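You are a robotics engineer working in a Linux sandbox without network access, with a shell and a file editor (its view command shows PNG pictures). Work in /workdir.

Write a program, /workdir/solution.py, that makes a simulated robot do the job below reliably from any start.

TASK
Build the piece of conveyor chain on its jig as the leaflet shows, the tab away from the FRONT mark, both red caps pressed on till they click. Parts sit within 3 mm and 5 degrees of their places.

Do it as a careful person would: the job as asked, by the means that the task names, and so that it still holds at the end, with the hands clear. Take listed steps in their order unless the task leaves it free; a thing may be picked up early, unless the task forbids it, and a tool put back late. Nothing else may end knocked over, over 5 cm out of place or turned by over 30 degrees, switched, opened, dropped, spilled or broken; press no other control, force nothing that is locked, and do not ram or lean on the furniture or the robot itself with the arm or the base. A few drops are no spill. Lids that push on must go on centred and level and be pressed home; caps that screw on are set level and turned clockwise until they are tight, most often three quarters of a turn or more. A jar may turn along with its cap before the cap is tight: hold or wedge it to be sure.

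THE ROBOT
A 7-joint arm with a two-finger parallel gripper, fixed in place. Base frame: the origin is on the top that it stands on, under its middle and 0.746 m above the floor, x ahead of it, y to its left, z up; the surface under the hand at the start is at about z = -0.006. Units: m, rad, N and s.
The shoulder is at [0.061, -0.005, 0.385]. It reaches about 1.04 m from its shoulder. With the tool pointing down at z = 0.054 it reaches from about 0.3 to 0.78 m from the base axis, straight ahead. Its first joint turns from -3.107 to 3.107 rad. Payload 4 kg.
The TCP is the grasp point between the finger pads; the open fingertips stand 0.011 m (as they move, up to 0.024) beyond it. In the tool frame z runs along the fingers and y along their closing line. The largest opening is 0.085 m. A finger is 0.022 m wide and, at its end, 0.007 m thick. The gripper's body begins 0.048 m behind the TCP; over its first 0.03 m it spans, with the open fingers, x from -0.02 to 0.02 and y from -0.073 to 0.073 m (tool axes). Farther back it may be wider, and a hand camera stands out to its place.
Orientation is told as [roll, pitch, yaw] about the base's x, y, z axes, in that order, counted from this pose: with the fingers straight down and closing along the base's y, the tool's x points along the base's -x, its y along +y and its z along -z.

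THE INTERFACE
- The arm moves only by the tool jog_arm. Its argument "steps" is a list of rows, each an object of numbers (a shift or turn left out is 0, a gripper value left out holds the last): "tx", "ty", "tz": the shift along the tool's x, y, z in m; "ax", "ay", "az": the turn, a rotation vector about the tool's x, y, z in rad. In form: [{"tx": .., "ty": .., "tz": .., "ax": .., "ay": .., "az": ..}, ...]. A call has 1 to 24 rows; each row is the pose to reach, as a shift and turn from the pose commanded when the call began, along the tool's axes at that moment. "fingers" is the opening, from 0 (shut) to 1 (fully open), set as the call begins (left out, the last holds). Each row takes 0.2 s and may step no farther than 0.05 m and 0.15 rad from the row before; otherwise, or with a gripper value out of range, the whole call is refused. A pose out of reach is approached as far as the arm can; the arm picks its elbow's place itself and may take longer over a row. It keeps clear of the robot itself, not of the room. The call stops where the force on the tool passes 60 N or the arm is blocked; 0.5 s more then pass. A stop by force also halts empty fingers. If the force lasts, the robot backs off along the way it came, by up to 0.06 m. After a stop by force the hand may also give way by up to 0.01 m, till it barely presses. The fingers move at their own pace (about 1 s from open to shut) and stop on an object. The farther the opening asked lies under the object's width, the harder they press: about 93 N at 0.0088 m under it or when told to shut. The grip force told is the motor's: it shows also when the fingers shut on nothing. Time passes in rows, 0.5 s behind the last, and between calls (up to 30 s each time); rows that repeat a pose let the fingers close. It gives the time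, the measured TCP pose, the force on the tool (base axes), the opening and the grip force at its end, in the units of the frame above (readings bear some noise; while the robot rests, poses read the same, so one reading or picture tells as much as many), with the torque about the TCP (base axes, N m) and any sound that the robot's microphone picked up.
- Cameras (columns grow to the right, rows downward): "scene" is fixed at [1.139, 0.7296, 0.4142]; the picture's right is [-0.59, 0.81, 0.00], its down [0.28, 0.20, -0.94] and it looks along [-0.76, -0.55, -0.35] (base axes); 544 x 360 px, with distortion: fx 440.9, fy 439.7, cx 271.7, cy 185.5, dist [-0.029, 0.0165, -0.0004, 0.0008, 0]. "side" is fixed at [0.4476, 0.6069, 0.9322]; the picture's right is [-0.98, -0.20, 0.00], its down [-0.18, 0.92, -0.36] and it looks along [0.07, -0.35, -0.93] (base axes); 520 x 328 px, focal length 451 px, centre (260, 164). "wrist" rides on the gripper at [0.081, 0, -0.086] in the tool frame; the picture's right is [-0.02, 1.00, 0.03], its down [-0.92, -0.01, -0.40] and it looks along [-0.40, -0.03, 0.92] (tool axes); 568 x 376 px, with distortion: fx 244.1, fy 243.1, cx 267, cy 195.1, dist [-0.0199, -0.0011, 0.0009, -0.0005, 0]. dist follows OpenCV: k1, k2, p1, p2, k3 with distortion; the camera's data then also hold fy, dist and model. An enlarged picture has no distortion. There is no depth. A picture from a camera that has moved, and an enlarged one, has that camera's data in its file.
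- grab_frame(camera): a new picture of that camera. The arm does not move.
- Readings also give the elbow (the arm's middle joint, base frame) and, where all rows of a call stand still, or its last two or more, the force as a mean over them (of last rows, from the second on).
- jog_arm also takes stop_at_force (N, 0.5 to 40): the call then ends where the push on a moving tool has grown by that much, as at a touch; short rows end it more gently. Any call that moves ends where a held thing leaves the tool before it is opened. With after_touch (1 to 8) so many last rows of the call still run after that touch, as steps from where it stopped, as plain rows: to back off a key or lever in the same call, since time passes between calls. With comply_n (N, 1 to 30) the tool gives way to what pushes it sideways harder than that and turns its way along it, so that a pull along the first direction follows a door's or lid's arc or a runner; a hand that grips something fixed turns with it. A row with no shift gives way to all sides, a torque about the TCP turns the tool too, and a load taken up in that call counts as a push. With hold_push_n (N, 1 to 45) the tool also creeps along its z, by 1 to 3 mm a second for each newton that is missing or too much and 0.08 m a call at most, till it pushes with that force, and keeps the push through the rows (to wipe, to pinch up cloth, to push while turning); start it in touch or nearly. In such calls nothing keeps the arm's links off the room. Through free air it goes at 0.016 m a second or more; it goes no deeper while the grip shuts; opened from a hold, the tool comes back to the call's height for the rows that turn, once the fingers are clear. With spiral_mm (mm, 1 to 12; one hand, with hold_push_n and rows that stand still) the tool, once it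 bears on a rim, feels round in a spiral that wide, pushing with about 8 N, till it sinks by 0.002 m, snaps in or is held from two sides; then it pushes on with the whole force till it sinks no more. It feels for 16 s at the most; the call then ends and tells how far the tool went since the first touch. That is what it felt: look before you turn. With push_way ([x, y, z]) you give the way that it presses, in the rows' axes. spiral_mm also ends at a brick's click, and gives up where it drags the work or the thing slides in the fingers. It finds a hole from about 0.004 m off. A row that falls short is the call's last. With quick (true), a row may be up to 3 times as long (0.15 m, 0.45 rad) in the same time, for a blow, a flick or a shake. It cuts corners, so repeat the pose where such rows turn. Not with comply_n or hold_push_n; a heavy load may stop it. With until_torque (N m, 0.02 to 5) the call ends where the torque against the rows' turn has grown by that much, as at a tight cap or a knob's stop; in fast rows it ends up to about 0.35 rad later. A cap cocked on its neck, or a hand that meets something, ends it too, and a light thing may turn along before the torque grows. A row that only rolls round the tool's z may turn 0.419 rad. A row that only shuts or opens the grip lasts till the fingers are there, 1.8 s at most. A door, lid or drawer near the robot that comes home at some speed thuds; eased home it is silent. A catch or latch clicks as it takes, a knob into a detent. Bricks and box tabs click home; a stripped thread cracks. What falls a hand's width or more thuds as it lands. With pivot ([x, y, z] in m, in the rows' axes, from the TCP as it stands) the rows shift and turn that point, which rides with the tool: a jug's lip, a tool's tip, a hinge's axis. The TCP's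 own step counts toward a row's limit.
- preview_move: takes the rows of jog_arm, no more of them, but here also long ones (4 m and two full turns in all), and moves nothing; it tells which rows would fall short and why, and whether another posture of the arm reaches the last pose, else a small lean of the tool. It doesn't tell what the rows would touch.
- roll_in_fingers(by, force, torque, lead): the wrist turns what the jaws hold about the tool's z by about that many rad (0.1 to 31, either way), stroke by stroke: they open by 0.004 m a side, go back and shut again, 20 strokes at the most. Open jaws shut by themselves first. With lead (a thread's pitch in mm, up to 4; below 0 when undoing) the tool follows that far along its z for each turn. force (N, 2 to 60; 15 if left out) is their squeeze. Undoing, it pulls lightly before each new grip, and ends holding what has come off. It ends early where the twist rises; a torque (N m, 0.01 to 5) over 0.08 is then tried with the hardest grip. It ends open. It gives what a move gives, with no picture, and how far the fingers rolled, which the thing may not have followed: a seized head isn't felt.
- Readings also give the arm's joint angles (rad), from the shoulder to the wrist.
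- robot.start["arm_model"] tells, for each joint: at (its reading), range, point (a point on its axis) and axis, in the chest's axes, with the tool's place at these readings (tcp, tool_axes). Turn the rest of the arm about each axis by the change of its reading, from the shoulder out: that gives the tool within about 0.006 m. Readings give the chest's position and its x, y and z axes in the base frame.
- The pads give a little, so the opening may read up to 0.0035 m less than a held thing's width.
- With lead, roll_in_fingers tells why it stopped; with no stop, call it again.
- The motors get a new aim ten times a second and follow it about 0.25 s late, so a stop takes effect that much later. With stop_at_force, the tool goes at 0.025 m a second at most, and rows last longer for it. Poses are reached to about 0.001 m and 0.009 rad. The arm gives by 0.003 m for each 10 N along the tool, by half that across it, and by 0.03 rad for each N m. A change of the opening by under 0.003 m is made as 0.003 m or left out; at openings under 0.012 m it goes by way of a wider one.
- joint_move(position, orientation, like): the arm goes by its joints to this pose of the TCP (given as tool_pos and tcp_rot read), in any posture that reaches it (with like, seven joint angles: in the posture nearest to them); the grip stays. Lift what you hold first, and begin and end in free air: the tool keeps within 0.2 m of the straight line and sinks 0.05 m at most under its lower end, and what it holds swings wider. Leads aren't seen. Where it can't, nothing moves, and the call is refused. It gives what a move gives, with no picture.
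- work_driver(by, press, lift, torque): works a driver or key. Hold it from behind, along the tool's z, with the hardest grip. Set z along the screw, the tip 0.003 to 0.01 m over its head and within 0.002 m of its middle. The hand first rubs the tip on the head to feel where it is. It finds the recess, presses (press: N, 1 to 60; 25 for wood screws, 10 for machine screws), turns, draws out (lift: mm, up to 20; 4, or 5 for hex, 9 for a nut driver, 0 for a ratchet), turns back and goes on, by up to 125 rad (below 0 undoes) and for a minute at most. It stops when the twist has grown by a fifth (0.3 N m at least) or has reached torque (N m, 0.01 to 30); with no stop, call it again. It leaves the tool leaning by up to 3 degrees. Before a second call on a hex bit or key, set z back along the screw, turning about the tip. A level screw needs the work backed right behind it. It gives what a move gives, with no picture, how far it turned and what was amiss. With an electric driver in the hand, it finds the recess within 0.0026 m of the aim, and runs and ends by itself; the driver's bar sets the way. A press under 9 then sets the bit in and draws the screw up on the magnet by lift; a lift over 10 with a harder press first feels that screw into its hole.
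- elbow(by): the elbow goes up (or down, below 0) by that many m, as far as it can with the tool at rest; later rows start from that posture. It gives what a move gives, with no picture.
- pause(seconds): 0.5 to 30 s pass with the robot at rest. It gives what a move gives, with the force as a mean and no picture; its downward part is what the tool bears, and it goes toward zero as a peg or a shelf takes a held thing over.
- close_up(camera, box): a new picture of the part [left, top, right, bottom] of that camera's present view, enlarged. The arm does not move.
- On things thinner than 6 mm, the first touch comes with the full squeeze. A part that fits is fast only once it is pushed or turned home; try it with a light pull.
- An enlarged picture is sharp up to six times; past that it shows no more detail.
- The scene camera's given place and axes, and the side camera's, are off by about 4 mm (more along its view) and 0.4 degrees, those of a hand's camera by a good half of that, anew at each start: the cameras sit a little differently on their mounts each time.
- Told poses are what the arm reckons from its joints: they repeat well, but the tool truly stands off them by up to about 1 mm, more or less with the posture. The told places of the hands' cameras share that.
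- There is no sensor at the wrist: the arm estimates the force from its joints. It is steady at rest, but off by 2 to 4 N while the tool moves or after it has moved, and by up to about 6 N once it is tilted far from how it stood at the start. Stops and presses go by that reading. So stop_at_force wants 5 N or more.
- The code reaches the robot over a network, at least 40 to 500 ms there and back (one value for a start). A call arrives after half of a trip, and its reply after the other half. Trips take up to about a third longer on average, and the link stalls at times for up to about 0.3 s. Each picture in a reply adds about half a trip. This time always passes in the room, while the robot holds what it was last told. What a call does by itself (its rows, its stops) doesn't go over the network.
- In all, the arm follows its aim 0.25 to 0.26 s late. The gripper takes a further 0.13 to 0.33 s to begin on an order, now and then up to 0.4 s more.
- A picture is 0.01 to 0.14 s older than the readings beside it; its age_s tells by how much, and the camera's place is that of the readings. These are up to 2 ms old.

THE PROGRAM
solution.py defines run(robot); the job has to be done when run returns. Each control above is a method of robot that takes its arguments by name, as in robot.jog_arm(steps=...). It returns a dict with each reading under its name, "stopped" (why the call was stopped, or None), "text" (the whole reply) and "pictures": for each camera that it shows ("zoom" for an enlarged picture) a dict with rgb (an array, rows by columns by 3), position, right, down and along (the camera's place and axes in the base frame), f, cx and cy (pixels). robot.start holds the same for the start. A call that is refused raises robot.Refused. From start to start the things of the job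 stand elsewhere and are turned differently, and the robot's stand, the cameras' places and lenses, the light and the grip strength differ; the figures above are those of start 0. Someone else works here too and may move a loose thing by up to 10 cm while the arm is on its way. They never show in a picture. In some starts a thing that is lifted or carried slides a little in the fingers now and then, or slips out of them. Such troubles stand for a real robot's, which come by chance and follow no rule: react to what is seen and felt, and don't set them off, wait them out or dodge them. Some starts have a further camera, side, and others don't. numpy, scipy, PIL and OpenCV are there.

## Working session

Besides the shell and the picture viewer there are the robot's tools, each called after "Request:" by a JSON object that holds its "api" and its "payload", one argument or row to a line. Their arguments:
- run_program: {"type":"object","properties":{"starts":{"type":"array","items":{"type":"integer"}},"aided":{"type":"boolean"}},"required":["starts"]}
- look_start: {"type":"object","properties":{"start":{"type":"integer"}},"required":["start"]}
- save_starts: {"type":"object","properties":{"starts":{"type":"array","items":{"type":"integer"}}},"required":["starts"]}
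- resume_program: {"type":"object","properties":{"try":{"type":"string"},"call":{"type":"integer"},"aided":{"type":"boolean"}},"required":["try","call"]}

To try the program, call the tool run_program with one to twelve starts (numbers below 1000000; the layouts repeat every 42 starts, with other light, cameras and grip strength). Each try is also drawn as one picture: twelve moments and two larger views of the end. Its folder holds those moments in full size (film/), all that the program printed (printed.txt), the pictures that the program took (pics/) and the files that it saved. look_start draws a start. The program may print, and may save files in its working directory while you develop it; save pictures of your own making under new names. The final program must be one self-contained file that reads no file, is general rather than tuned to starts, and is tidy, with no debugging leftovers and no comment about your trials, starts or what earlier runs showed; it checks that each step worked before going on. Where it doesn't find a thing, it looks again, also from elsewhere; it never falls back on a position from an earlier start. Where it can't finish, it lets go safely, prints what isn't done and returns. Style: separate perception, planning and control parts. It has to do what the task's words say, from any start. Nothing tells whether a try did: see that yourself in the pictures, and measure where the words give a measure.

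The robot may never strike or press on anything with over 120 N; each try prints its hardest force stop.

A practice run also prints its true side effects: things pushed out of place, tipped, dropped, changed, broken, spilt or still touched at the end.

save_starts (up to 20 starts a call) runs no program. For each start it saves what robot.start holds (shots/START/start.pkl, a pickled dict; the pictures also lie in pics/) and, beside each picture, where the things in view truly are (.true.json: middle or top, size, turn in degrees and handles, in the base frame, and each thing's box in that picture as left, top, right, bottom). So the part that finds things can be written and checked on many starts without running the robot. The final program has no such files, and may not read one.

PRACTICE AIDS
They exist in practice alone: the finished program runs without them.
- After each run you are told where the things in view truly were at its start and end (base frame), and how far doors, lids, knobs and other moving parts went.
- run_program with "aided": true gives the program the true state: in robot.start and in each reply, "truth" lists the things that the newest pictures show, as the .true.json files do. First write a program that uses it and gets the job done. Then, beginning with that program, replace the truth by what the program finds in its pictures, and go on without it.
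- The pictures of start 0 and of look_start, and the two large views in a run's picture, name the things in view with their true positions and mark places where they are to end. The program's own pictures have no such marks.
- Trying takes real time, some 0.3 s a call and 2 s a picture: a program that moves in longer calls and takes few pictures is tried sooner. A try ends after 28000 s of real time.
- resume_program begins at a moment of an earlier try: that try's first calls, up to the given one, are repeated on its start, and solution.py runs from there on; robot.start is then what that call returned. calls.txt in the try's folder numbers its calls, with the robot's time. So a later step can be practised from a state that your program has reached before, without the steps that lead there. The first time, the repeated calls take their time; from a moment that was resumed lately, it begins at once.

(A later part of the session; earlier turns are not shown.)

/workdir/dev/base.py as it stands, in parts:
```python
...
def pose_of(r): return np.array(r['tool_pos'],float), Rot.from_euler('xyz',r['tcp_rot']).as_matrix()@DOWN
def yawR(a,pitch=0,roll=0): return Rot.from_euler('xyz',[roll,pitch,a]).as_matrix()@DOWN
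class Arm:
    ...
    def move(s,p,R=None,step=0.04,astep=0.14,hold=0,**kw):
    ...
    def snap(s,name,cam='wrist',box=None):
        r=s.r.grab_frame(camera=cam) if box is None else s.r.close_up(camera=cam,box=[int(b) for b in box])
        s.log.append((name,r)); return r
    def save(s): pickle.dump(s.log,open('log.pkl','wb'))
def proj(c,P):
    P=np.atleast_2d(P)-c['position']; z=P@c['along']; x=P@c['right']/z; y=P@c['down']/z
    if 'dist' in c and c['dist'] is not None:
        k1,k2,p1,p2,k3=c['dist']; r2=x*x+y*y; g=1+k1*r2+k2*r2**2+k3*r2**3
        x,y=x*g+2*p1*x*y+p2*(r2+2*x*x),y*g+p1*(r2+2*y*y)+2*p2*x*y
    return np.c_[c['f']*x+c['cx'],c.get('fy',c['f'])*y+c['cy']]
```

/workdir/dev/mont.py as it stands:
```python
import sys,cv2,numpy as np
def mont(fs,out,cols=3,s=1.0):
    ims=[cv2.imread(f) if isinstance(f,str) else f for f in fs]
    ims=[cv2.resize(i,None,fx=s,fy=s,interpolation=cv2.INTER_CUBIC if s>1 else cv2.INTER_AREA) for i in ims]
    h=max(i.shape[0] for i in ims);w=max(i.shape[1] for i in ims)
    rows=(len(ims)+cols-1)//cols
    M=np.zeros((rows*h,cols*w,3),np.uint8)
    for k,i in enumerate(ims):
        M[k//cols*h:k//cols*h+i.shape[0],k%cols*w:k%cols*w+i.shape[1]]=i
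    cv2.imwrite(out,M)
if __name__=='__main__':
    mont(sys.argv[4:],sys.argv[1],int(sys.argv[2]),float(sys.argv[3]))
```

```bash
cd /workdir; cat > dev/truth.py <<'E'
import json,glob,numpy as np
def truth(s):
    seen={}
    for f in glob.glob(f'/workdir/shots/{s}/pics/*.true.json'):
        for t in json.load(open(f))['things']: seen[(t['name'],tuple(t['centre']))]=t
    return [t for k,t in sorted(seen.items())]
E
python3 - <<'E'
import sys,pickle;sys.path.insert(0,'dev')
from truth import *
for s0 in range(20):
  for s in (s0,s0+42):
    T=truth(s);d=pickle.load(open(f'shots/{s}/start.pkl','rb'))
    P=[t for t in T if t['name'] not in('leaflet','link plate rest')]
    r=[np.hypot(*t['centre'][:2]) for t in P]
    b=[t for t in T if t['name']=='bush link'][0]
    print(s,len(P),len(d['pictures']),'L',b['size'][0],'z',b['foot_top_z'][0],b['centre'][:2],'r %.2f %s %.2f %s'%(min(r),P[np.argmin(r)]['name'][:8],max(r),P[np.argmax(r)]['name'][:8]),[(t['name'],t['tilt']) for t in P if t['tilt']],set(t['name'] for t in T)-{'leaflet','link plate rest','bush link','pin link','chain roller','pin cap','tab plate','inner link plate'} or '')
E
```

```text
0 12 3 L 0.082 z -0.006 [0.631, 0.298] r 0.40 inner li 0.81 bush lin [] 
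42 12 3 L 0.082 z -0.006 [0.631, 0.298] r 0.40 inner li 0.81 bush lin [] 
1 12 3 L 0.082 z 0.0 [0.569, -0.223] r 0.47 inner li 0.82 chain ro [] 
43 12 3 L 0.082 z 0.0 [0.569, -0.223] r 0.47 inner li 0.82 chain ro [] 
2 12 3 L 0.079 z -0.002 [0.325, 0.035] r 0.22 chain ro 0.80 inner li [] 
44 12 3 L 0.079 z -0.002 [0.325, 0.035] r 0.22 chain ro 0.80 inner li [] 
3 12 3 L 0.08 z -0.009 [0.547, 0.167] r 0.32 chain ro 0.78 chain ro [] 
45 12 3 L 0.08 z -0.009 [0.547, 0.167] r 0.32 chain ro 0.78 chain ro [] 
4 12 3 L 0.078 z -0.001 [0.394, -0.03] r 0.38 pin link 0.79 tab plat [('tab plate', 9)] 
46 12 3 L 0.078 z -0.001 [0.394, -0.03] r 0.38 pin link 0.79 tab plat [('tab plate', 9)] 
5 12 3 L 0.077 z -0.003 [0.128, 0.284] r 0.31 bush lin 0.87 inner li [] 
47 12 3 L 0.077 z -0.003 [0.128, 0.284] r 0.31 bush lin 0.87 inner li [] 
6 12 3 L 0.083 z -0.004 [0.273, 0.067] r 0.28 bush lin 0.76 inner li [('tab plate', 9)] 
48 12 3 L 0.083 z -0.004 [0.273, 0.067] r 0.28 bush lin 0.76 pin cap [('tab plate', 9)] 
7 12 3 L 0.086 z -0.008 [0.227, 0.252] r 0.34 bush lin 0.84 chain ro [] 
49 12 3 L 0.086 z -0.008 [0.227, 0.252] r 0.34 bush lin 0.84 chain ro [] 
8 12 3 L 0.081 z -0.007 [0.259, 0.239] r 0.26 bush lin 0.81 tab plat [] 
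50 12 3 L 0.081 z -0.007 [0.259, 0.239] r 0.26 bush lin 0.81 tab plat [] 
9 12 3 L 0.086 z -0.004 [0.623, 0.424] r 0.40 inner li 0.77 pin link [] 
51 12 3 L 0.086 z -0.004 [0.623, 0.424] r 0.40 inner li 0.77 pin link [] 
10 12 3 L 0.077 z -0.009 [0.715, 0.026] r 0.28 inner li 0.86 bush lin [] 
52 12 3 L 0.077 z -0.009 [0.715, 0.025] r 0.28 inner li 0.86 bush lin [] 
11 12 3 L 0.082 z -0.006 [0.629, 0.143] r 0.29 inner li 0.81 bush lin [] 
53 12 3 L 0.082 z -0.006 [0.629, 0.143] r 0.29 inner li 0.81 bush lin [] 
12 12 3 L 0.078 z -0.007 [0.677, -0.019] r 0.43 chain ro 0.87 bush lin [] 
54 12 3 L 0.078 z -0.007 [0.677, -0.02] r 0.43 chain ro 0.87 bush lin [] 
13 12 3 L 0.083 z -0.001 [0.327, 0.662] r 0.44 tab plat 0.77 pin link [] 
55 12 3 L 0.083 z -0.001 [0.327, 0.662] r 0.44 tab plat 0.77 pin link [] 
14 12 3 L 0.079 z -0.005 [0.49, -0.143] r 0.38 pin link 0.95 chain ro [('tab plate', 14)] 
56 12 3 L 0.079 z -0.005 [0.49, -0.143] r 0.38 pin link 0.95 chain ro [('tab plate', 14)] 
15 12 3 L 0.08 z 0.0 [0.444, 0.204] r 0.39 pin link 0.81 inner li [('tab plate', 19)] 
57 12 3 L 0.08 z 0.0 [0.444, 0.204] r 0.39 pin link 0.81 inner li [] 
16 12 3 L 0.079 z -0.007 [0.422, 0.103] r 0.34 pin link 0.87 inner li [] 
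58 12 3 L 0.079 z -0.007 [0.422, 0.103] r 0.34 pin link 0.87 inner li [] 
17 12 3 L 0.077 z -0.003 [0.741, 0.04] r 0.30 inner li 0.82 bush lin [] 
59 12 3 L 0.077 z -0.003 [0.741, 0.039] r 0.30 inner li 0.82 bush lin [] 
18 12 3 L 0.086 z -0.001 [0.611, -0.245] r 0.38 tab plat 0.89 pin link [] 
60 12 3 L 0.086 z -0.001 [0.611, -0.246] r 0.38 tab plat 0.89 pin link [] 
19 12 3 L 0.079 z -0.008 [0.284, 0.197] r 0.35 bush lin 0.76 tab plat [] 
61 12 3 L 0.079 z -0.008 [0.284, 0.196] r 0.35 bush lin 0.76 tab plat [] 
```

```bash
cd /workdir; cat >> dev/base.py <<'E'
def tiltR(yaw,lean=(0,0)): return Rot.from_rotvec([lean[0],lean[1],0]).as_matrix()@yawR(yaw)
def goyaw(a,p,yaw,pitch=0,**kw):
    # yaw unwrapped; pitch about the tool's y
    y0=getattr(a,'yaw',0.); n=int(abs(yaw-y0)//2.5)+1; p0=a.p.copy()
    for k in range(1,n+1):
        r=a.move(p0+(np.array(p)-p0)*k/n,yawR(y0+(yaw-y0)*k/n)@Rot.from_rotvec([0,pitch,0]).as_matrix(),hold=3 if k==n else 0,**kw)
    a.yaw=yaw; return r
def zoom(a,name,P,half,cam='wrist'):
    if cam=='wrist':
        c=dict(a.r.start['pictures']['wrist']); p0,R0=pose_of(a.r.start); p,R=pose_of(a.last); M=R@R0.T
        c['position']=p+M@(c['position']-p0)
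        for k in('right','down','along'): c[k]=M@c[k]
    else: c=a.r.start['pictures'][cam]
    u,v=proj(c,P)[0]; s=half*c['f']/((np.array(P)-c['position'])@c['along'])
    try: return a.snap(name,cam,[u-s,v-s*.66,u+s,v+s*.66])
    except a.r.Refused as e: print('refused',name,e)
E
cat dev/base.py > solution.py; cat >> solution.py <<'E'
def run(robot):
    a=Arm(robot)
    parts=dict(jig=([0.466,0.267,0.015],.14),tab=([0.568,0.195,0.005],.06),pin=([0.743,0.2,0.02],.07),bush=([0.631,0.298,0.01],.065),roll=([0.325,0.451,0.005],.04),cap=([0.476,0.424,0.003],.03),plate=([0.242,0.317,0.012],.065))
    for n,(P,h) in parts.items(): zoom(a,'s_'+n,P,max(h,.07),'scene')
    zoom(a,'s_base',[0.05,0,0.1],.35,'scene')
    a.move([0.47,0.3,0.3]); 
    for n,(P,h) in parts.items():
        ys=[0.3,-1.27,-2.84,-4.41]
        if getattr(a,'yaw',0)<-2: ys=ys[::-1]
        for i,y in enumerate(ys):
            r=goyaw(a,[P[0],P[1],0.11],y); print(n,r['tool_pos'],r['joint angles'],r['stopped'])
            zoom(a,f'{n}{i}',P,h)
            if n=='plate': zoom(a,f'rest{i}',P,.16)
            q=np.array([P[0]-.09*np.cos(y),P[1]-.09*np.sin(y),0.115])
            if 0.3<np.hypot(*q[:2])<0.77 and q[1]>0.19:
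                r=goyaw(a,q,y,-0.45); print(n,r['tool_pos'],r['joint angles'],r['stopped'])
                zoom(a,f'{n}{i}t',P,h)
                if n=='plate': zoom(a,f'rest{i}t',P,.16)
    for y in (0.5,-1.07,-2.64):
        r=goyaw(a,[0.6,0.4,0.08],y); zoom(a,f'g_{y}',[0.6,0.4,0.19],.22,'scene'); a.log.append((f'gp_{y}',r))
    for f in (1,.75,.5,.25,0):
        r=a.move(a.p,hold=3,fingers=f); zoom(a,f'f_{f}',[0.6,0.4,0.11],.1,'scene'); a.log.append((f'fp_{f}',r)); a.snap(f'fw_{f}'); print(r['opening'],r['gripper_force'])
    print(robot.preview_move(steps=[dict(tx=0.3)])['text'])
    print(robot.preview_move(steps=[dict(tx=0.03)]))
    print(robot.preview_move(steps=[dict(tx=-0.45)])['text'])
    a.save()
E
sed -i "s/print(robot.preview_move(steps=\[dict(tx=0.03)\]))/print({k:v for k,v in robot.preview_move(steps=[dict(tx=0.03)]).items() if k!='truth'})/" solution.py
```

```text
(no output)
```

Request:
{"api": "run_program", "payload": {
  "starts": [0],
  "aided": true
}}

```text
start 0: the program ran to its end; ended at 184 s after 139 calls; force stops 0; side effects: none; picture: runs/004_start0/film.png
truly, at the start (base frame, m): pin link middle [0.743, 0.2, 0.021], turned -159.0 degrees; bush link middle [0.743, 0.328, 0.009], turned 51.0 degrees; inner link plate middle [0.256, 0.379, 0.012], turned 169.0 degrees; bush link middle [0.631, 0.298, 0.009], turned 57.0 degrees; inner link plate middle [0.242, 0.317, 0.012], turned -29.0 degrees; chain roller middle [0.325, 0.451, 0.005], turned 121.0 degrees; chain roller middle [0.453, 0.185, 0.005], turned -78.0 degrees; chain roller middle [0.582, 0.459, 0.005], turned 146.0 degrees; chain roller middle [0.378, 0.162, 0.005], turned 40.0 degrees; tab plate middle [0.568, 0.195, 0.006], turned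 28.0 degrees; pin cap middle [0.534, 0.323, 0.003], turned -174.0 degrees; pin cap middle [0.476, 0.424, 0.003], turned 123.0 degrees; leaflet middle [0.428, -0.008, 0.124], turned -174.0 degrees; link plate rest middle [0.235, 0.316, 0.002], turned 160.0 degrees
truly, at the end (base frame, m): pin link middle [0.743, 0.2, 0.021], turned -159.0 degrees; bush link middle [0.743, 0.328, 0.009], turned 51.0 degrees; inner link plate middle [0.256, 0.379, 0.012], turned 169.0 degrees; bush link middle [0.631, 0.298, 0.009], turned 57.0 degrees; inner link plate middle [0.242, 0.317, 0.012], turned -29.0 degrees; chain roller middle [0.325, 0.451, 0.005], turned 121.0 degrees; chain roller middle [0.453, 0.185, 0.005], turned -78.0 degrees; chain roller middle [0.582, 0.459, 0.005], turned 146.0 degrees; chain roller middle [0.378, 0.162, 0.005], turned 40.0 degrees; tab plate middle [0.568, 0.195, 0.006], turned 28.0 degrees; pin cap middle [0.534, 0.323, 0.003], turned -174.0 degrees; pin cap middle [0.476, 0.424, 0.003], turned 123.0 degrees; link plate rest middle [0.235, 0.316, 0.002], turned 160.0 degrees; leaflet middle [0.428, -0.008, 0.124], turned -174.0 degrees
, 0.567, -0.496] None
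roll [0.3966, 0.4732, 0.1019] [0.867, 1.213, 0.052, 0.826, -0.237, 1.436, -0.468] None
roll [0.3109, 0.4461, 0.0908] [1.407, 0.906, 0.51, 1.705, -0.606, 0.623, -1.854] None
roll [0.3374, 0.361, 0.096] [0.298, 0.878, -0.499, 2.096, -0.764, 0.038, -1.084] None
cap [0.4616, 0.4193, 0.1014] [1.035, 0.956, 0.382, 1.443, -0.41, 0.745, -1.787] None
cap [0.4879, 0.3331, 0.1064] [0.319, 0.892, -0.152, 1.707, -0.682, 0.524, -1.066] None
cap [0.4613, 0.4195, 0.1009] [0.824, 0.939, -0.005, 1.422, 0.066, 0.716, -0.576] None
cap [0.5349, 0.441, 0.1116] [0.691, 1.517, 0.119, 0.054, -0.246, 1.859, -0.403] None
cap [0.4499, 0.4155, 0.0941] [0.82, 0.913, -0.058, 1.539, 0.218, 0.579, 0.845] None
cap [0.4231, 0.501, 0.099] [1.215, 1.253, 0.248, 0.794, 0.169, 1.347, 0.672] None
cap [0.4502, 0.4148, 0.0944] [0.674, 0.941, -0.305, 1.534, 0.546, 0.635, 2.166] None
cap [0.3643, 0.389, 0.0872] [1.707, 1.023, 0.768, 2.147, 0.585, -0.246, 1.497] None
plate [0.2185, 0.3098, 0.0597] [1.319, 0.796, 0.176, 2.288, 0.791, -0.028, 1.45] None
refused rest0 403 is not a number from 0 to 376
plate [0.1549, 0.2892, 0.054] [1.908, 0.962, 0.236, 2.499, -0.691, -0.452, 2.311] None
refused rest0t 393 is not a number from 0 to 376
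plate [0.2402, 0.3163, 0.0508] [1.328, 0.848, 0.367, 2.175, -1.115, 0.286, 1.881] None
refused rest1 410 is not a number from 0 to 376
plate [0.2137, 0.4018, 0.0559] [1.854, 1.232, 0.902, 1.532, -0.639, 1.119, 1.035] None
refused rest1t 394 is not a number from 0 to 376
plate [0.2404, 0.3159, 0.051] [1.726, 1.089, 0.984, 2.183, -1.456, 0.817, 0.569] None
refused rest2 408 is not a number from 0 to 376
plate [0.3264, 0.3424, 0.058] [1.269, 1.243, 0.937, 1.513, -1.009, 1.405, 0.262] None
refused rest2t 394 is not a number from 0 to 376
plate [0.2405, 0.3155, 0.0513] [1.792, 1.196, 1.134, 2.189, -1.506, 0.993, -0.972] None
refused rest3 409 is not a number from 0 to 376
plate [0.2671, 0.2297, 0.0558] [1.117, 1.279, 1.061, 2.489, -1.787, 1.485, 0.093] None
refused rest3t 393 is not a number from 0 to 376
0.0852 0.1
0.0644 0.2
0.0424 0.0
0.0212 0.0
0.0 67.1
would fall short: row 1 (row 1: joint 4 at its end (1 is at the shoulder); short by 0.226 m and 0.0 rad; no clear posture reaches the last pose from here)
{'stopped': None, 'text': 'every row is in reach', 'every row is in reach': '', 'pictures': {}}
would fall short: row 1 (row 1: joint 4 at its end (1 is at the shoulder); short by 0.005 m and 0.0 rad; another posture of the arm reaches the last pose)
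```

```bash
cd /workdir; head -32 runs/004_start0/printed.txt; python3 - <<'E'
import pickle,cv2,sys
sys.path.insert(0,'dev');from mont import mont
L=pickle.load(open('runs/004_start0/log.pkl','rb'))
im={n:list(r['pictures'].values())[0]['rgb'][:,:,::-1].copy() for n,r in L if r['pictures']}
print(list(im))
mont([im[k] for k in ['s_jig','s_tab','s_pin','s_bush','s_cap','s_plate','s_base','g_-1.07','g_-2.64']],'pics/a.png',3,1)
print(dict(L)['gp_0.5']['text'])
E
```

```text
jig [0.4663, 0.2666, 0.11] [0.351, 0.846, -0.36, 1.709, 0.438, 0.663, 2.491] None
jig [0.3797, 0.2405, 0.1147] [1.234, 0.763, 0.586, 2.436, 0.415, -0.396, 2.164] None
jig [0.4662, 0.2672, 0.1104] [0.682, 0.806, 0.164, 1.724, -0.208, 0.627, 1.47] None
jig [0.4394, 0.3532, 0.1154] [1.175, 1.044, 0.436, 1.311, -0.009, 1.094, 0.979] None
jig [0.4661, 0.2673, 0.1103] [0.941, 0.871, 0.579, 1.728, -0.658, 0.75, 0.272] None
jig [0.552, 0.2937, 0.115] [0.588, 1.316, 0.394, 0.599, -0.428, 1.721, -0.058] None
jig [0.4665, 0.2666, 0.1109] [1.03, 0.916, 0.737, 1.737, -0.812, 0.82, -1.173] None
tab [0.5681, 0.195, 0.1106] [0.775, 1.002, 0.747, 1.511, -0.782, 0.944, -1.054] None
tab [0.5681, 0.1954, 0.1105] [0.579, 0.918, 0.377, 1.496, -0.415, 0.812, 0.257] None
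tab [0.6383, 0.2166, 0.1144] [0.379, 1.44, 0.278, 0.248, -0.276, 1.834, -0.009] None
tab [0.5533, 0.1901, 0.1026] [0.328, 0.852, -0.066, 1.646, 0.105, 0.569, 1.415] None
tab [0.5265, 0.2761, 0.1074] [0.923, 1.002, 0.276, 1.4, 0.258, 0.908, 0.922] None
tab [0.5528, 0.19, 0.1024] [0.094, 0.911, -0.452, 1.641, 0.614, 0.651, 2.574] None
pin [0.7277, 0.1946, 0.1154] [0.106, 1.215, -0.534, 0.831, 0.555, 1.122, 2.911] None
pin [0.7281, 0.1949, 0.1155] [0.199, 1.176, -0.248, 0.827, 0.26, 1.084, 1.468] None
pin [0.7281, 0.195, 0.1157] [0.312, 1.157, 0.084, 0.836, -0.086, 1.073, 0.058] None
pin [0.7281, 0.195, 0.1149] [0.412, 1.169, 0.377, 0.85, -0.393, 1.098, -1.368] None
bush [0.6165, 0.2933, 0.1092] [0.672, 1.026, 0.375, 1.23, -0.401, 0.878, -1.497] None
bush [0.6423, 0.2072, 0.1143] [0.141, 1.049, 0.051, 1.222, -0.616, 0.981, -0.991] None
bush [0.6162, 0.2934, 0.1094] [0.497, 1.005, 0.016, 1.22, -0.002, 0.838, -0.187] None
bush [0.6162, 0.2929, 0.1095] [0.323, 1.044, -0.354, 1.208, 0.419, 0.885, 1.112] None
bush [0.5891, 0.379, 0.1138] [0.782, 1.253, -0.117, 0.737, 0.546, 1.37, 0.857] None
bush [0.6164, 0.2929, 0.1094] [0.199, 1.114, -0.648, 1.199, 0.733, 0.977, 2.505] None
bush [0.5299, 0.2665, 0.1083] [0.981, 0.866, 0.548, 2.073, 0.733, -0.309, 1.972] None
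roll [0.3106, 0.4461, 0.0904] [0.909, 0.887, -0.29, 1.682, 0.511, 0.595, 1.927] None
roll [0.225, 0.42, 0.0884] [1.92, 0.915, 0.562, 2.119, 1.122, 0.075, 0.74] None
roll [0.3107, 0.4464, 0.0905] [1.042, 0.864, -0.077, 1.682, 0.223, 0.553, 0.59] None
roll [0.2836, 0.5322, 0.0957] [1.375, 1.237, 0.148, 0.827, 0.159, 1.429, 0.499] None
roll [0.3113, 0.4462, 0.0912] [1.285, 0.873, 0.312, 1.696, -0.347, 0.567, -0.496] None
roll [0.3966, 0.4732, 0.1019] [0.867, 1.213, 0.052, 0.826, -0.237, 1.436, -0.468] None
roll [0.3109, 0.4461, 0.0908] [1.407, 0.906, 0.51, 1.705, -0.606, 0.623, -1.854] None
roll [0.3374, 0.361, 0.096] [0.298, 0.878, -0.499, 2.096, -0.764, 0.038, -1.084] None
['s_jig', 's_tab', 's_pin', 's_bush', 's_roll', 's_cap', 's_plate', 's_base', 'jig0', 'jig0t', 'jig1', 'jig1t', 'jig2', 'jig2t', 'jig3', 'tab0', 'tab1', 'tab1t', 'tab2', 'tab2t', 'tab3', 'pin0', 'pin1', 'pin2', 'pin3', 'bush0', 'bush0t', 'bush1', 'bush2', 'bush2t', 'bush3', 'bush3t', 'roll0', 'roll0t', 'roll1', 'roll1t', 'roll2', 'roll2t', 'roll3', 'roll3t', 'cap0', 'cap0t', 'cap1', 'cap1t', 'cap2', 'cap2t', 'cap3', 'cap3t', 'plate0', 'plate0t', 'plate1', 'plate1t', 'plate2', 'plate2t', 'plate3', 'plate3t', 'g_0.5', 'g_-1.07', 'g_-2.64', 'f_1', 'fw_1', 'f_0.75', 'fw_0.75', 'f_0.5', 'fw_0.5', 'f_0.25', 'fw_0.25', 'f_0', 'fw_0']
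t: 164.3
tool_pos: [0.5989, 0.3985, 0.0304]
tcp_rot: [-0.005, -0.026, 0.497]
contact_force: [1.0, -0.4, 2.7]
mean force: [0.98, -0.37, 2.73]
wrist_torque: [-0.05, 0.08, -0.08]
opening: 0.0852
gripper_force: 0.0
joint angles: [0.681, 1.258, 0.112, 0.901, -0.119, 0.963, 3.06]
elbow: [0.3749, 0.248, 0.5132]
joints allow a turn about the tool's z of: [6.283, -0.349]
chest position: [-0.0, -0.0001, 0.3849]
chest axes: [[1.0, 0.0, 0.0], [0.0, 1.0, 0.0], [0.0, 0.0, 1.0]]
```

View /workdir/pics/a.png

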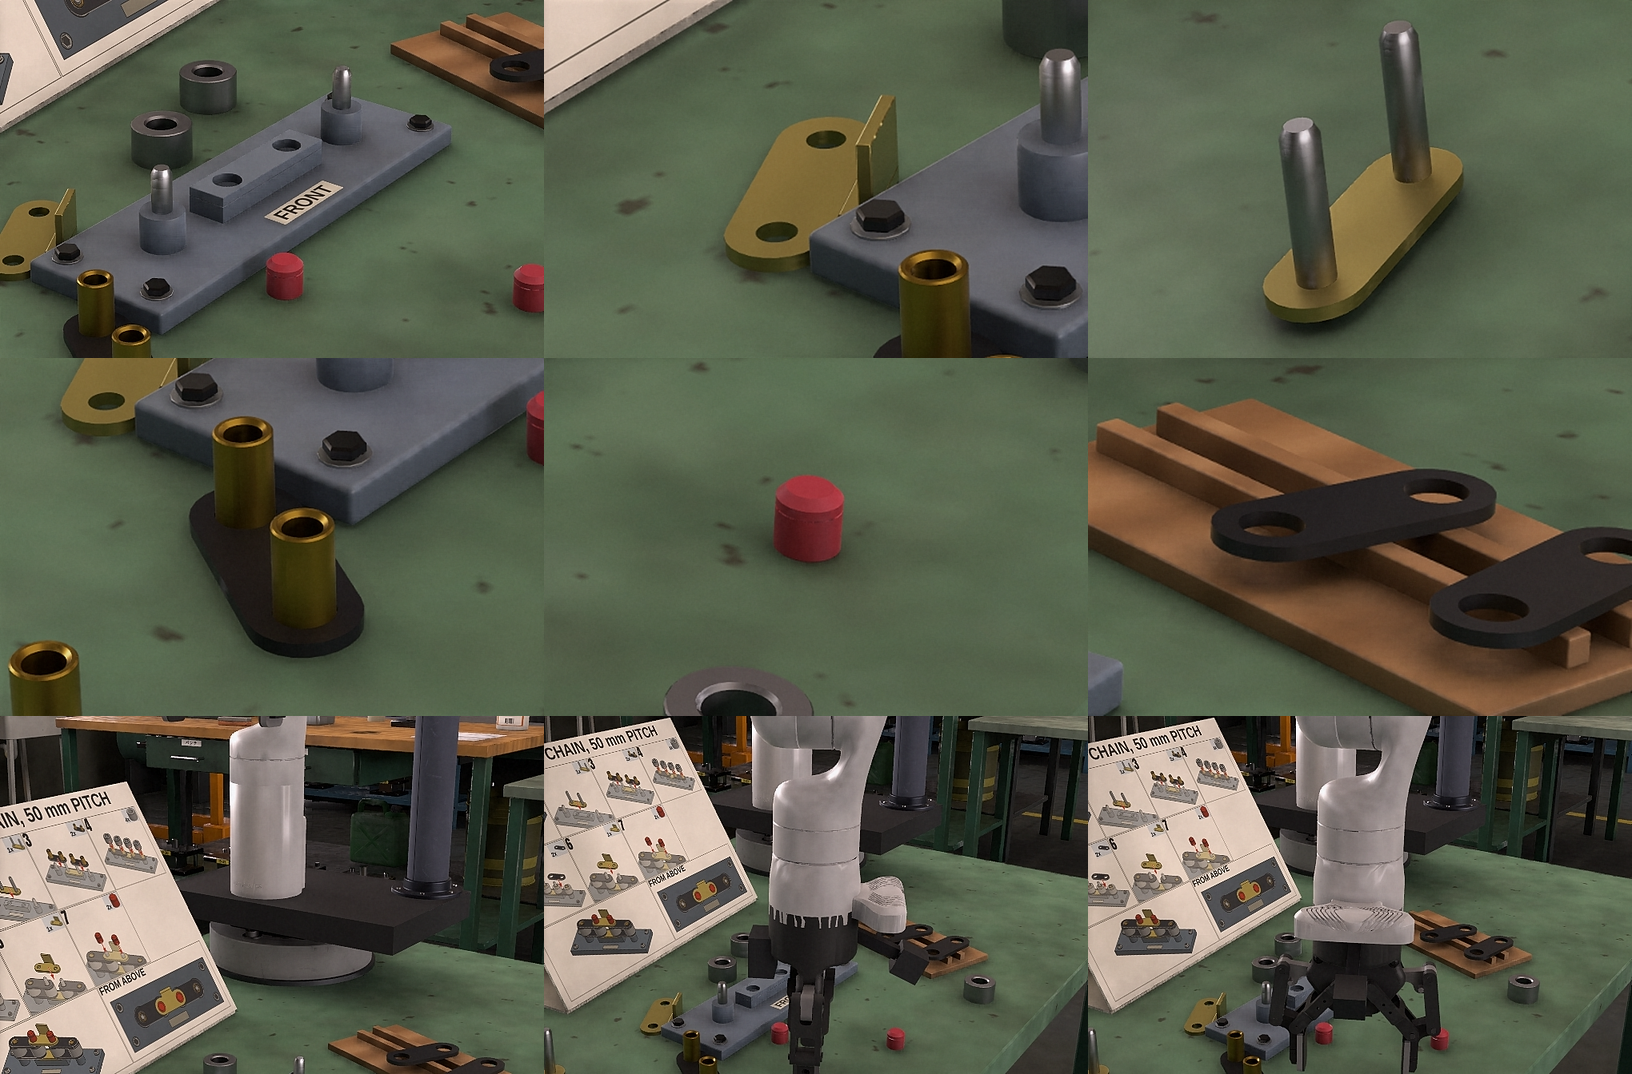

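```bash
cd /workdir; mkdir -p src; cat > src/10_geom.py <<'E'
"""Builds a piece of conveyor chain on its jig.

The file has four parts: geometry and shapes, perception, planning, control.
Lengths are in metres, except in the shapes, which are drawn in millimetres.
Poses are 4 x 4 matrices in the base frame unless their name says otherwise.
"""
from dataclasses import dataclass, field
from functools import cached_property

import cv2
import numpy as np
from scipy import ndimage
from scipy.optimize import least_squares
from scipy.spatial.transform import Rotation

# =============================================================================
# Geometry
# =============================================================================

MM = 0.001
DEG = np.pi / 180
TOOL_DOWN = np.diag([-1.0, 1.0, -1.0])
inv = np.linalg.inv
norm = np.linalg.norm


def make_pose(position=(0, 0, 0), axes=None):
    pose = np.eye(4)
    pose[:3, 3] = position
    if axes is not None:
        pose[:3, :3] = axes
    return pose


def turn(x=0.0, y=0.0, z=0.0):
    """The rotation matrix of a rotation vector."""
    return cv2.Rodrigues(np.array([x, y, z], float))[0]


def turn_vector(axes):
    return Rotation.from_matrix(axes).as_rotvec()


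def level_pose(position, yaw=0.0):
    return make_pose(position, turn(z=yaw))


def shifted(pose, x=0.0, y=0.0, z=0.0):
    """The pose moved along the axes of the frame that it is given in."""
    return make_pose((x, y, z)) @ pose


def transform(pose, points):
    return np.asarray(points, float) @ pose[:3, :3].T + pose[:3, 3]


def wrap(angle):
    return (angle + np.pi) % (2 * np.pi) - np.pi


def unit(vectors):
    return vectors / np.maximum(norm(vectors, axis=-1, keepdims=True), 1e-12)


def yaw_of(pose):
    return np.arctan2(pose[1, 0], pose[0, 0])


def tilt_of(pose):
    """The angle between the pose's z and the vertical."""
    return np.arccos(np.clip(pose[2, 2], -1, 1))


def grid(*axes):
    return np.stack(np.meshgrid(*axes, indexing="ij"), -1).reshape(-1, len(axes))


@dataclass
class Prism:
    """An upright prism on a rounded rectangle: a box, a link plate or a cylinder.

    The rectangle has the half sides a and b and is grown by r all round. `taper`
    takes that much off r at the top. `rims` names the edges that show in a picture:
    "b" the bottom rim, "t" the top rim, "s" the upright outlines.
    """
    z0: float
    z1: float
    r: float = 0.0
    a: float = 0.0
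    b: float = 0.0
    x: float = 0.0
    y: float = 0.0
    taper: float = 0.0
    rims: str = "bts"
    colour: str = ""

    def distance(self, points):
        dx = np.abs(points[..., 0] - self.x) - self.a
        dy = np.abs(points[..., 1] - self.y) - self.b
        z = points[..., 2]
        side = np.hypot(np.maximum(dx, 0), np.maximum(dy, 0)) + np.minimum(np.maximum(dx, dy), 0) - self.r
        if self.taper:
            side = side + self.taper * np.clip((z - self.z0) / (self.z1 - self.z0), 0, 1)
        end = np.maximum(self.z0 - z, z - self.z1)
        return np.hypot(np.maximum(side, 0), np.maximum(end, 0)) + np.minimum(np.maximum(side, end), 0)

    def rim(self, top):
        """Points on the top or bottom rim, and the rim's direction at each."""
        r, z = (self.r - self.taper, self.z1) if top else (self.r, self.z0)
        points, tangents = [], []
        corners = np.array([(1, 1), (-1, 1), (-1, -1), (1, -1), (1, 1)]) * (self.a, self.b)
        for k in range(4):
            angles = (k + _fractions(np.pi / 2 * r)) * np.pi / 2
            outward = np.c_[np.cos(angles), np.sin(angles)]
            points.append(corners[k] + r * outward)
            tangents.append(outward[:, ::-1] * (-1, 1))
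            side = corners[k + 1] - corners[k]
            steps = _fractions(norm(side))[:, None]
            points.append(corners[k] + r * unit(side)[::-1] * (1, -1) + steps * side)
            tangents.append(np.tile(unit(side), (len(steps), 1)))
        points, tangents = np.vstack(points) + (self.x, self.y), np.vstack(tangents)
        return np.c_[points, np.full(len(points), z)], np.c_[tangents, np.zeros(len(points))]

    def outline(self, eye):
        """Points on the upright outlines as seen from the eye, and their direction."""
        if self.r == 0:
            feet = grid((-self.a, self.a), (-self.b, self.b))
        else:
            dx, dy = eye[0] - self.x, eye[1] - self.y
            spread = np.arccos(min(self.r / max(np.hypot(dx, dy), 1e-6), 1))
            angles = np.arctan2(dy, dx) + np.array([-spread, spread])
            feet = self.r * np.c_[np.cos(angles), np.sin(angles)]
        heights = self.z0 + (self.z1 - self.z0) * _fractions(self.z1 - self.z0)
        points = np.array([(self.x + x, self.y + y, z) for x, y in feet for z in heights])
        return points, np.tile((0.0, 0.0, 1.0), (len(points), 1))


def _fractions(length):
    """Where to sample an edge of this length: long edges are sampled more thinly."""
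    count = int(np.ceil(2.2 * np.sqrt(max(length, 0))))
    return (np.arange(count) + 0.5) / max(count, 1)


@dataclass
class Shape:
    """Solid prisms, with `marks` (holes and prints) that only add edges."""
    solids: list
    marks: list = field(default_factory=list)

    def distance(self, points):
        return np.min([solid.distance(points) for solid in self.solids], axis=0)

    def hides(self, points, eye, margin=-0.05):
        """Which of the points does the shape cover, seen from the eye?"""
        rays = unit(eye - points)
        travelled = np.full(len(points), 0.5)
        hidden = np.zeros(len(points), bool)
        limit = norm(eye - points, axis=1)
        live = np.arange(len(points))
        while len(live):
            gap = self.distance(points[live] + rays[live] * travelled[live, None]) - margin
            hidden[live] = gap < 0
            travelled[live] += np.maximum(gap, 0.8)
            live = live[(gap >= 0) & (travelled[live] < limit[live])]
        return hidden

    def edges(self, eye):
        """Points on all edges, covered ones included, and the edges' directions."""
        found = []
        for prism in self.solids + self.marks:
            found += [prism.outline(eye) if rim == "s" else prism.rim(rim == "t") for rim in prism.rims]
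        return np.vstack([f[0] for f in found]), np.vstack([f[1] for f in found])

E
cat > dev/dims.py <<'E'
import sys,pickle;sys.path.insert(0,'/workdir/dev')
exec(open('/workdir/src/10_geom.py').read())
from mont import mont
P=Prism
def two(x,*a,**k): return [P(*a,x=s*x,**k) for s in(-1,1)]
def ring(z,r,**k): return P(z,z,r,rims='t',**k)
def rings(x,z,r,**k): return [ring(z,r,x=s*x,**k) for s in(-1,1)]
D={
'roll':(dict(R=17,H=21,c=.7,ri=8.7,ro=9.8,ci=1.),lambda R,H,c,ri,ro,ci:Shape([P(0,H-c,R),P(H-c,H,R,taper=c,rims='t')],[ring(H,ro),ring(H-ci,ri)])),
'cap':(dict(R=8.7,H=17,c=2.,h=2.),lambda R,H,c,h:Shape([P(0,H-h,R),P(H-h,H,R,taper=c,rims='t')])),
'plate':(dict(p=25.7,R=15.4,t=4.1,r=8.3),lambda p,R,t,r:Shape([P(0,t,R,a=p,rims='bt')],rings(p,t,r))),
'bush':(dict(p=25.7,R=15.4,t=4.1,r=7.9,H=30,ri=5.3,ro=6.6,c=.5,ci=1.2),lambda p,R,t,r,H,ri,ro,c,ci:Shape([P(0,t,R,a=p,rims='bt')]+two(p,t,H-c,r)+two(p,H-c,H,r,taper=c,rims=''),rings(p,H,ro)+rings(p,H-ci,ri))),
'pin':(dict(p=25.7,R=13.4,t=3.5,r=4.9,H=49,c=1.4,h=2.5),lambda p,R,t,r,H,c,h:Shape([P(0,t,R,a=p,rims='bt')]+two(p,t,H-h,r,rims='bs')+two(p,H-h,H,r,taper=c,rims='t'))),
'tab':(dict(p=25.7,R=13.4,t=3.5,r=5.4,w=15,y=21,b=1.7,H=24.7),lambda p,R,t,r,w,y,b,H:Shape([P(0,t,R,a=p,rims='bt'),P(0,H,a=w,b=b,y=y),P(0,t+.3,a=w,b=5,y=15,rims='')],rings(p,t,r))),
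'jig':(dict(A=118,B=40,t=12,a=38,b=11,zb=24,p=25.7,rh=6.3,q=77,rs=10,zs=28,r=4.9,H=48,c=1.4,h=2.5,bx=108,by=29,rw=7.5,la=24,lb=6.5,ly=-27),
  lambda A,B,t,a,b,zb,p,rh,q,rs,zs,r,H,c,h,bx,by,rw,la,lb,ly:Shape([P(0,t,a=A,b=B,rims='bt'),P(t,zb,a=a,b=b)]+two(q,t,zs,rs)+two(q,zs,H-h,r,rims='bs')+two(q,H-h,H,r,taper=c,rims='t'),rings(p,zb,rh)+rings(bx,t+1,rw,y=by)+rings(bx,t+1,rw,y=-by)+[P(t,t,a=la,b=lb,y=ly,rims='t')])),
}
def cam_pose(c):
    return make_pose(c['position'],Rotation.from_matrix(np.c_[c['right'],c['down'],c['along']]).as_matrix())
class V:
    def __init__(s,c):
        s.rgb=c['rgb'];s.T0=cam_pose(c);s.T=s.T0.copy();s.f=c['f'];s.c=np.array([c['cx'],c['cy']])-0.5
        im=cv2.GaussianBlur(np.log(s.rgb.astype(np.float32)+25),(0,0),1.0)
        s.gx=cv2.Sobel(im,-1,1,0)/8;s.gy=cv2.Sobel(im,-1,0,1)/8
    def proj(s,X,T=None):
        Y=transform(inv(s.T if T is None else T),X);return Y[:,:2]/Y[:,2:]*s.f+s.c
    def match(s,X,Tn,reach):
        uv=s.proj(X);t=unit(s.proj(X+Tn*1e-4)-uv);n=t[:,::-1]*(1,-1)
        L=max(3,int(np.ceil(reach*s.f/np.median(transform(inv(s.T),X)[:,2]))));k=np.arange(-L-1,L+2)
        g=0
        for o in(-2,0,2):
            m=(uv[:,None]+n[:,None]*k[None,:,None]+o*t[:,None]).astype(np.float32)
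            g=g+cv2.remap(s.gx,m,None,1)*n[:,0,None,None]+cv2.remap(s.gy,m,None,1)*n[:,1,None,None]
        g=norm(g,axis=2)/3
        a,b,c=g[:,:-2],g[:,1:-1],g[:,2:]
        sc=np.where((b>a)&(b>=c)&(b>0.025),np.sqrt(np.minimum(b,.15))*np.exp(-(k[1:-1]/L)**2),0)
        j=sc.argmax(1);i=np.arange(len(j));a,b,c=a[i,j],b[i,j],c[i,j]
        off=k[1:-1][j]+0.5*(a-c)/np.minimum(a-2*b+c,-1e-9)
        return uv+n*off[:,None],n,sc[i,j]>0
def visible(sh,eye):
    X,T=sh.edges(eye);ns=len(Shape(sh.solids).edges(eye)[0])
    Y=X.copy();Y[ns:,2]+=np.maximum(-sh.distance(X[ns:]),0)
    return X,T,~sh.hides(Y,eye)
def solve(items,mount,reaches,free_mount=True,free=True,vs=0.0003):
    global _fractions
    for reach,fr in reaches:
        x0=[np.zeros(6)];obs=[];orig=_fractions
        for it in items:
            sh=D[it['k']][1](**it['d']);o=[]
            rec=[]
            def r_(l): rec.append(orig(l));return rec[-1]
            _fractions=r_;sh.edges(np.array([100,0,100.]));_fractions=orig;it['rec']=rec
            for v in it['v']:
                eye=transform(inv(it['T']),v.T[:3,3])/MM
                X,T,vis=visible(sh,eye);q,n,ok=v.match(transform(it['T'],X*MM),T@it['T'][:3,:3].T,reach*MM)
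                o.append((eye,q,n,ok&vis))
            obs.append(o);x0.append(np.zeros(4+len(it['d'])+3*len(it['v'])))
        cuts=np.cumsum([len(x) for x in x0])[:-1]
        def f(x,apply=False):
            global _fractions
            xs=np.split(x,cuts);m=mount+xs[0]*free_mount;M=make_pose(m[:3]*MM,turn(*m[3:]*DEG));R=[m/[3,3,3,.3,.3,.3]*.5]
            for it,o,y in zip(items,obs,xs[1:]):
                nd=len(it['d']);d={k:v+e*fr for (k,v),e in zip(it['d'].items(),y[4:4+nd])};sh=D[it['k']][1](**d)
                T=shifted(it['T'],*y[:3]*MM)@level_pose((0,0,0),y[3]*DEG);R.append(y[:4+nd]*.05);rr=[]
                for v,(eye,q,n,ok),e in zip(it['v'],o,y[4+nd:].reshape(-1,3)):
                    g=iter(it['rec']);_fractions=lambda l:next(g);X=sh.edges(eye)[0];_fractions=orig
                    Tv=shifted(v.T0@M,*e*vs);R.append(e*.7)
                    r=((v.proj(transform(T,X*MM),Tv)-q)*n).sum(1)[ok];rr.append(r);c=max(1,reach*1.5);R.append(np.sign(r)*np.sqrt(c*c*np.log1p((r/c)**2)))
                    if apply:v.T=Tv
                if apply: it['d']=d;it['T']=T;it['rms']=np.median(np.abs(np.concatenate(rr)));it['e']=y[4+nd:].reshape(-1,3)*vs/MM
            return np.concatenate(R)
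        x=least_squares(f,np.concatenate(x0),max_nfev=6,method='trf').x;f(x,True);mount=mount+x[:6]*free_mount
    for it in items: print(it['k'],np.round(it['T'][:3,3]/MM,2),round(yaw_of(it['T'])/DEG,1),'res %.2f'%it['rms'],{k:round(float(v),2) for k,v in it['d'].items()},'view dev',np.abs(it['e']).max(0).round(2))
    print('mount',mount.round(2));return mount
def draw(it,v):
    sh=D[it['k']][1](**it['d']);X,T,vis=visible(sh,transform(inv(it['T']),v.T[:3,3])/MM)
    im=v.rgb[:,:,::-1].copy()
    for u in v.proj(transform(it['T'],X[vis]*MM)): cv2.circle(im,tuple(int(a) for a in np.round(u*8)),6,(255,255,0),-1,cv2.LINE_AA,3)
    return im
E
cat > dev/d1.py <<'E'
from dims import *
import dims,re
L=pickle.load(open('/workdir/runs/004_start0/log.pkl','rb'))
init=dict(jig=([.466,.267,-.006],178),tab=([.570,.191,-.006],28),pin=([.743,.2,-.002],21),bush=([.631,.298,-.006],57),roll=([.325,.451,-.006],0),cap=([.476,.424,-.006],0),plate=([.242,.317,.01],-29))
items=[dict(k=k,d=dict(D[k][0]),T=level_pose(p,y*DEG),v=[V(r['pictures']['zoom']) for n,r in L if re.fullmatch(k+r'\dt?',n)]) for k,(p,y) in init.items()]
m=solve(items[1:],np.zeros(6),[(4,0),(3,0),(2,0)],vs=1e-6)
J=items[0]
for v in J['v']: v.T=v.T0@make_pose(m[:3]*MM,turn(*m[3:]*DEG))
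solve([J],m,[(10,0),(8,0),(5,1),(3,1),(2,1)],False,vs=1e-6)
for it in items: solve([it],m,[(1.5,1),(1,1),(.6,1),(.4,1)],False)
pickle.dump((items,m),open('/tmp/d1.pkl','wb'))
mont([draw(J,J['v'][2]),draw(J,J['v'][3])]+[draw(it,it['v'][1]) for it in items[1:]]+[draw(items[1],items[1]['v'][2])],'/workdir/pics/a.png',3,1)
E
cd dev; time python3 d1.py
```

```text
tab [569.99 191.54  -6.27] 27.7 res 0.87 {'p': 25.7, 'R': 13.4, 't': 3.5, 'r': 5.4, 'w': 15.0, 'y': 21.0, 'b': 1.7, 'H': 24.7} view dev [0. 0. 0.]
pin [742.92 200.29  -2.05] 21.3 res 0.68 {'p': 25.7, 'R': 13.4, 't': 3.5, 'r': 4.9, 'H': 49.0, 'c': 1.4, 'h': 2.5} view dev [0. 0. 0.]
bush [630.58 298.74  -6.69] 57.3 res 0.86 {'p': 25.7, 'R': 15.4, 't': 4.1, 'r': 7.9, 'H': 30.0, 'ri': 5.3, 'ro': 6.6, 'c': 0.5, 'ci': 1.2} view dev [0. 0. 0.]
roll [325.29 451.18  -6.32] 12.1 res 1.05 {'R': 17.0, 'H': 21.0, 'c': 0.7, 'ri': 8.7, 'ro': 9.8, 'ci': 1.0} view dev [0. 0. 0.]
cap [476.36 424.26  -6.47] -1.3 res 1.58 {'R': 8.7, 'H': 17.0, 'c': 2.0, 'h': 2.0} view dev [0. 0. 0.]
plate [241.97 317.86   9.44] -28.7 res 0.78 {'p': 25.7, 'R': 15.4, 't': 4.1, 'r': 8.3} view dev [0. 0. 0.]
mount [ 1.3  -0.13  1.29  0.25 -0.33  0.08]
jig [470.35 264.29  -5.15] 178.6 res 1.04 {'A': 119.94, 'B': 40.92, 't': 11.19, 'a': 41.06, 'b': 10.86, 'zb': 25.04, 'p': 25.58, 'rh': 6.58, 'q': 77.08, 'rs': 9.55, 'zs': 29.57, 'r': 4.63, 'H': 55.62, 'c': 1.61, 'h': -31.94, 'bx': 112.73, 'by': 28.44, 'rw': 6.09, 'la': 23.57, 'lb': 6.79, 'ly': -29.7} view dev [0. 0. 0.]
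mount [ 1.3  -0.13  1.29  0.25 -0.33  0.08]
jig [471.83 264.1   -5.33] 178.5 res 0.39 {'A': 119.63, 'B': 40.79, 't': 11.47, 'a': 43.01, 'b': 10.76, 'zb': 25.46, 'p': 25.67, 'rh': 7.43, 'q': 77.12, 'rs': 10.97, 'zs': 29.77, 'r': 4.82, 'H': 48.86, 'c': 1.61, 'h': -25.18, 'bx': 115.08, 'by': 27.57, 'rw': 5.49, 'la': 25.85, 'lb': 6.78, 'ly': -29.78} view dev [0.29 0.4  0.49]
mount [ 1.3  -0.13  1.29  0.25 -0.33  0.08]
tab [569.8  191.56  -6.51] 27.8 res 0.19 {'p': 25.69, 'R': 13.39, 't': 4.02, 'r': 5.29, 'w': 14.25, 'y': 20.61, 'b': 1.97, 'H': 24.19} view dev [0.36 0.27 0.63]
mount [ 1.3  -0.13  1.29  0.25 -0.33  0.08]
pin [742.89 200.27  -2.45] 21.3 res 0.20 {'p': 25.73, 'R': 13.44, 't': 3.75, 'r': 5.1, 'H': 46.43, 'c': 1.44, 'h': -15.01} view dev [0.19 0.14 0.24]
mount [ 1.3  -0.13  1.29  0.25 -0.33  0.08]
bush [630.61 298.72  -6.36] 57.2 res 0.30 {'p': 25.68, 'R': 15.4, 't': 3.92, 'r': 8.19, 'H': 29.99, 'ri': 5.3, 'ro': 6.57, 'c': 0.75, 'ci': 1.36} view dev [0.34 0.11 0.51]
mount [ 1.3  -0.13  1.29  0.25 -0.33  0.08]
roll [325.29 451.1   -6.61] 11.3 res 0.32 {'R': 16.9, 'H': 21.36, 'c': 0.54, 'ri': 7.87, 'ro': 9.78, 'ci': 3.61} view dev [0.3  0.23 0.32]
mount [ 1.3  -0.13  1.29  0.25 -0.33  0.08]
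cap [476.34 424.22  -6.11] 0.8 res 0.18 {'R': 8.75, 'H': 17.12, 'c': 2.57, 'h': 2.61} view dev [0.29 0.29 0.39]
mount [ 1.3  -0.13  1.29  0.25 -0.33  0.08]
plate [241.94 317.62   9.59] -28.7 res 0.21 {'p': 25.6, 'R': 15.37, 't': 4.08, 'r': 8.47} view dev [0.39 0.16 0.65]
mount [ 1.3  -0.13  1.29  0.25 -0.33  0.08]
real	3m3.536s
user	3m22.473s
sys	0m0.947s
```

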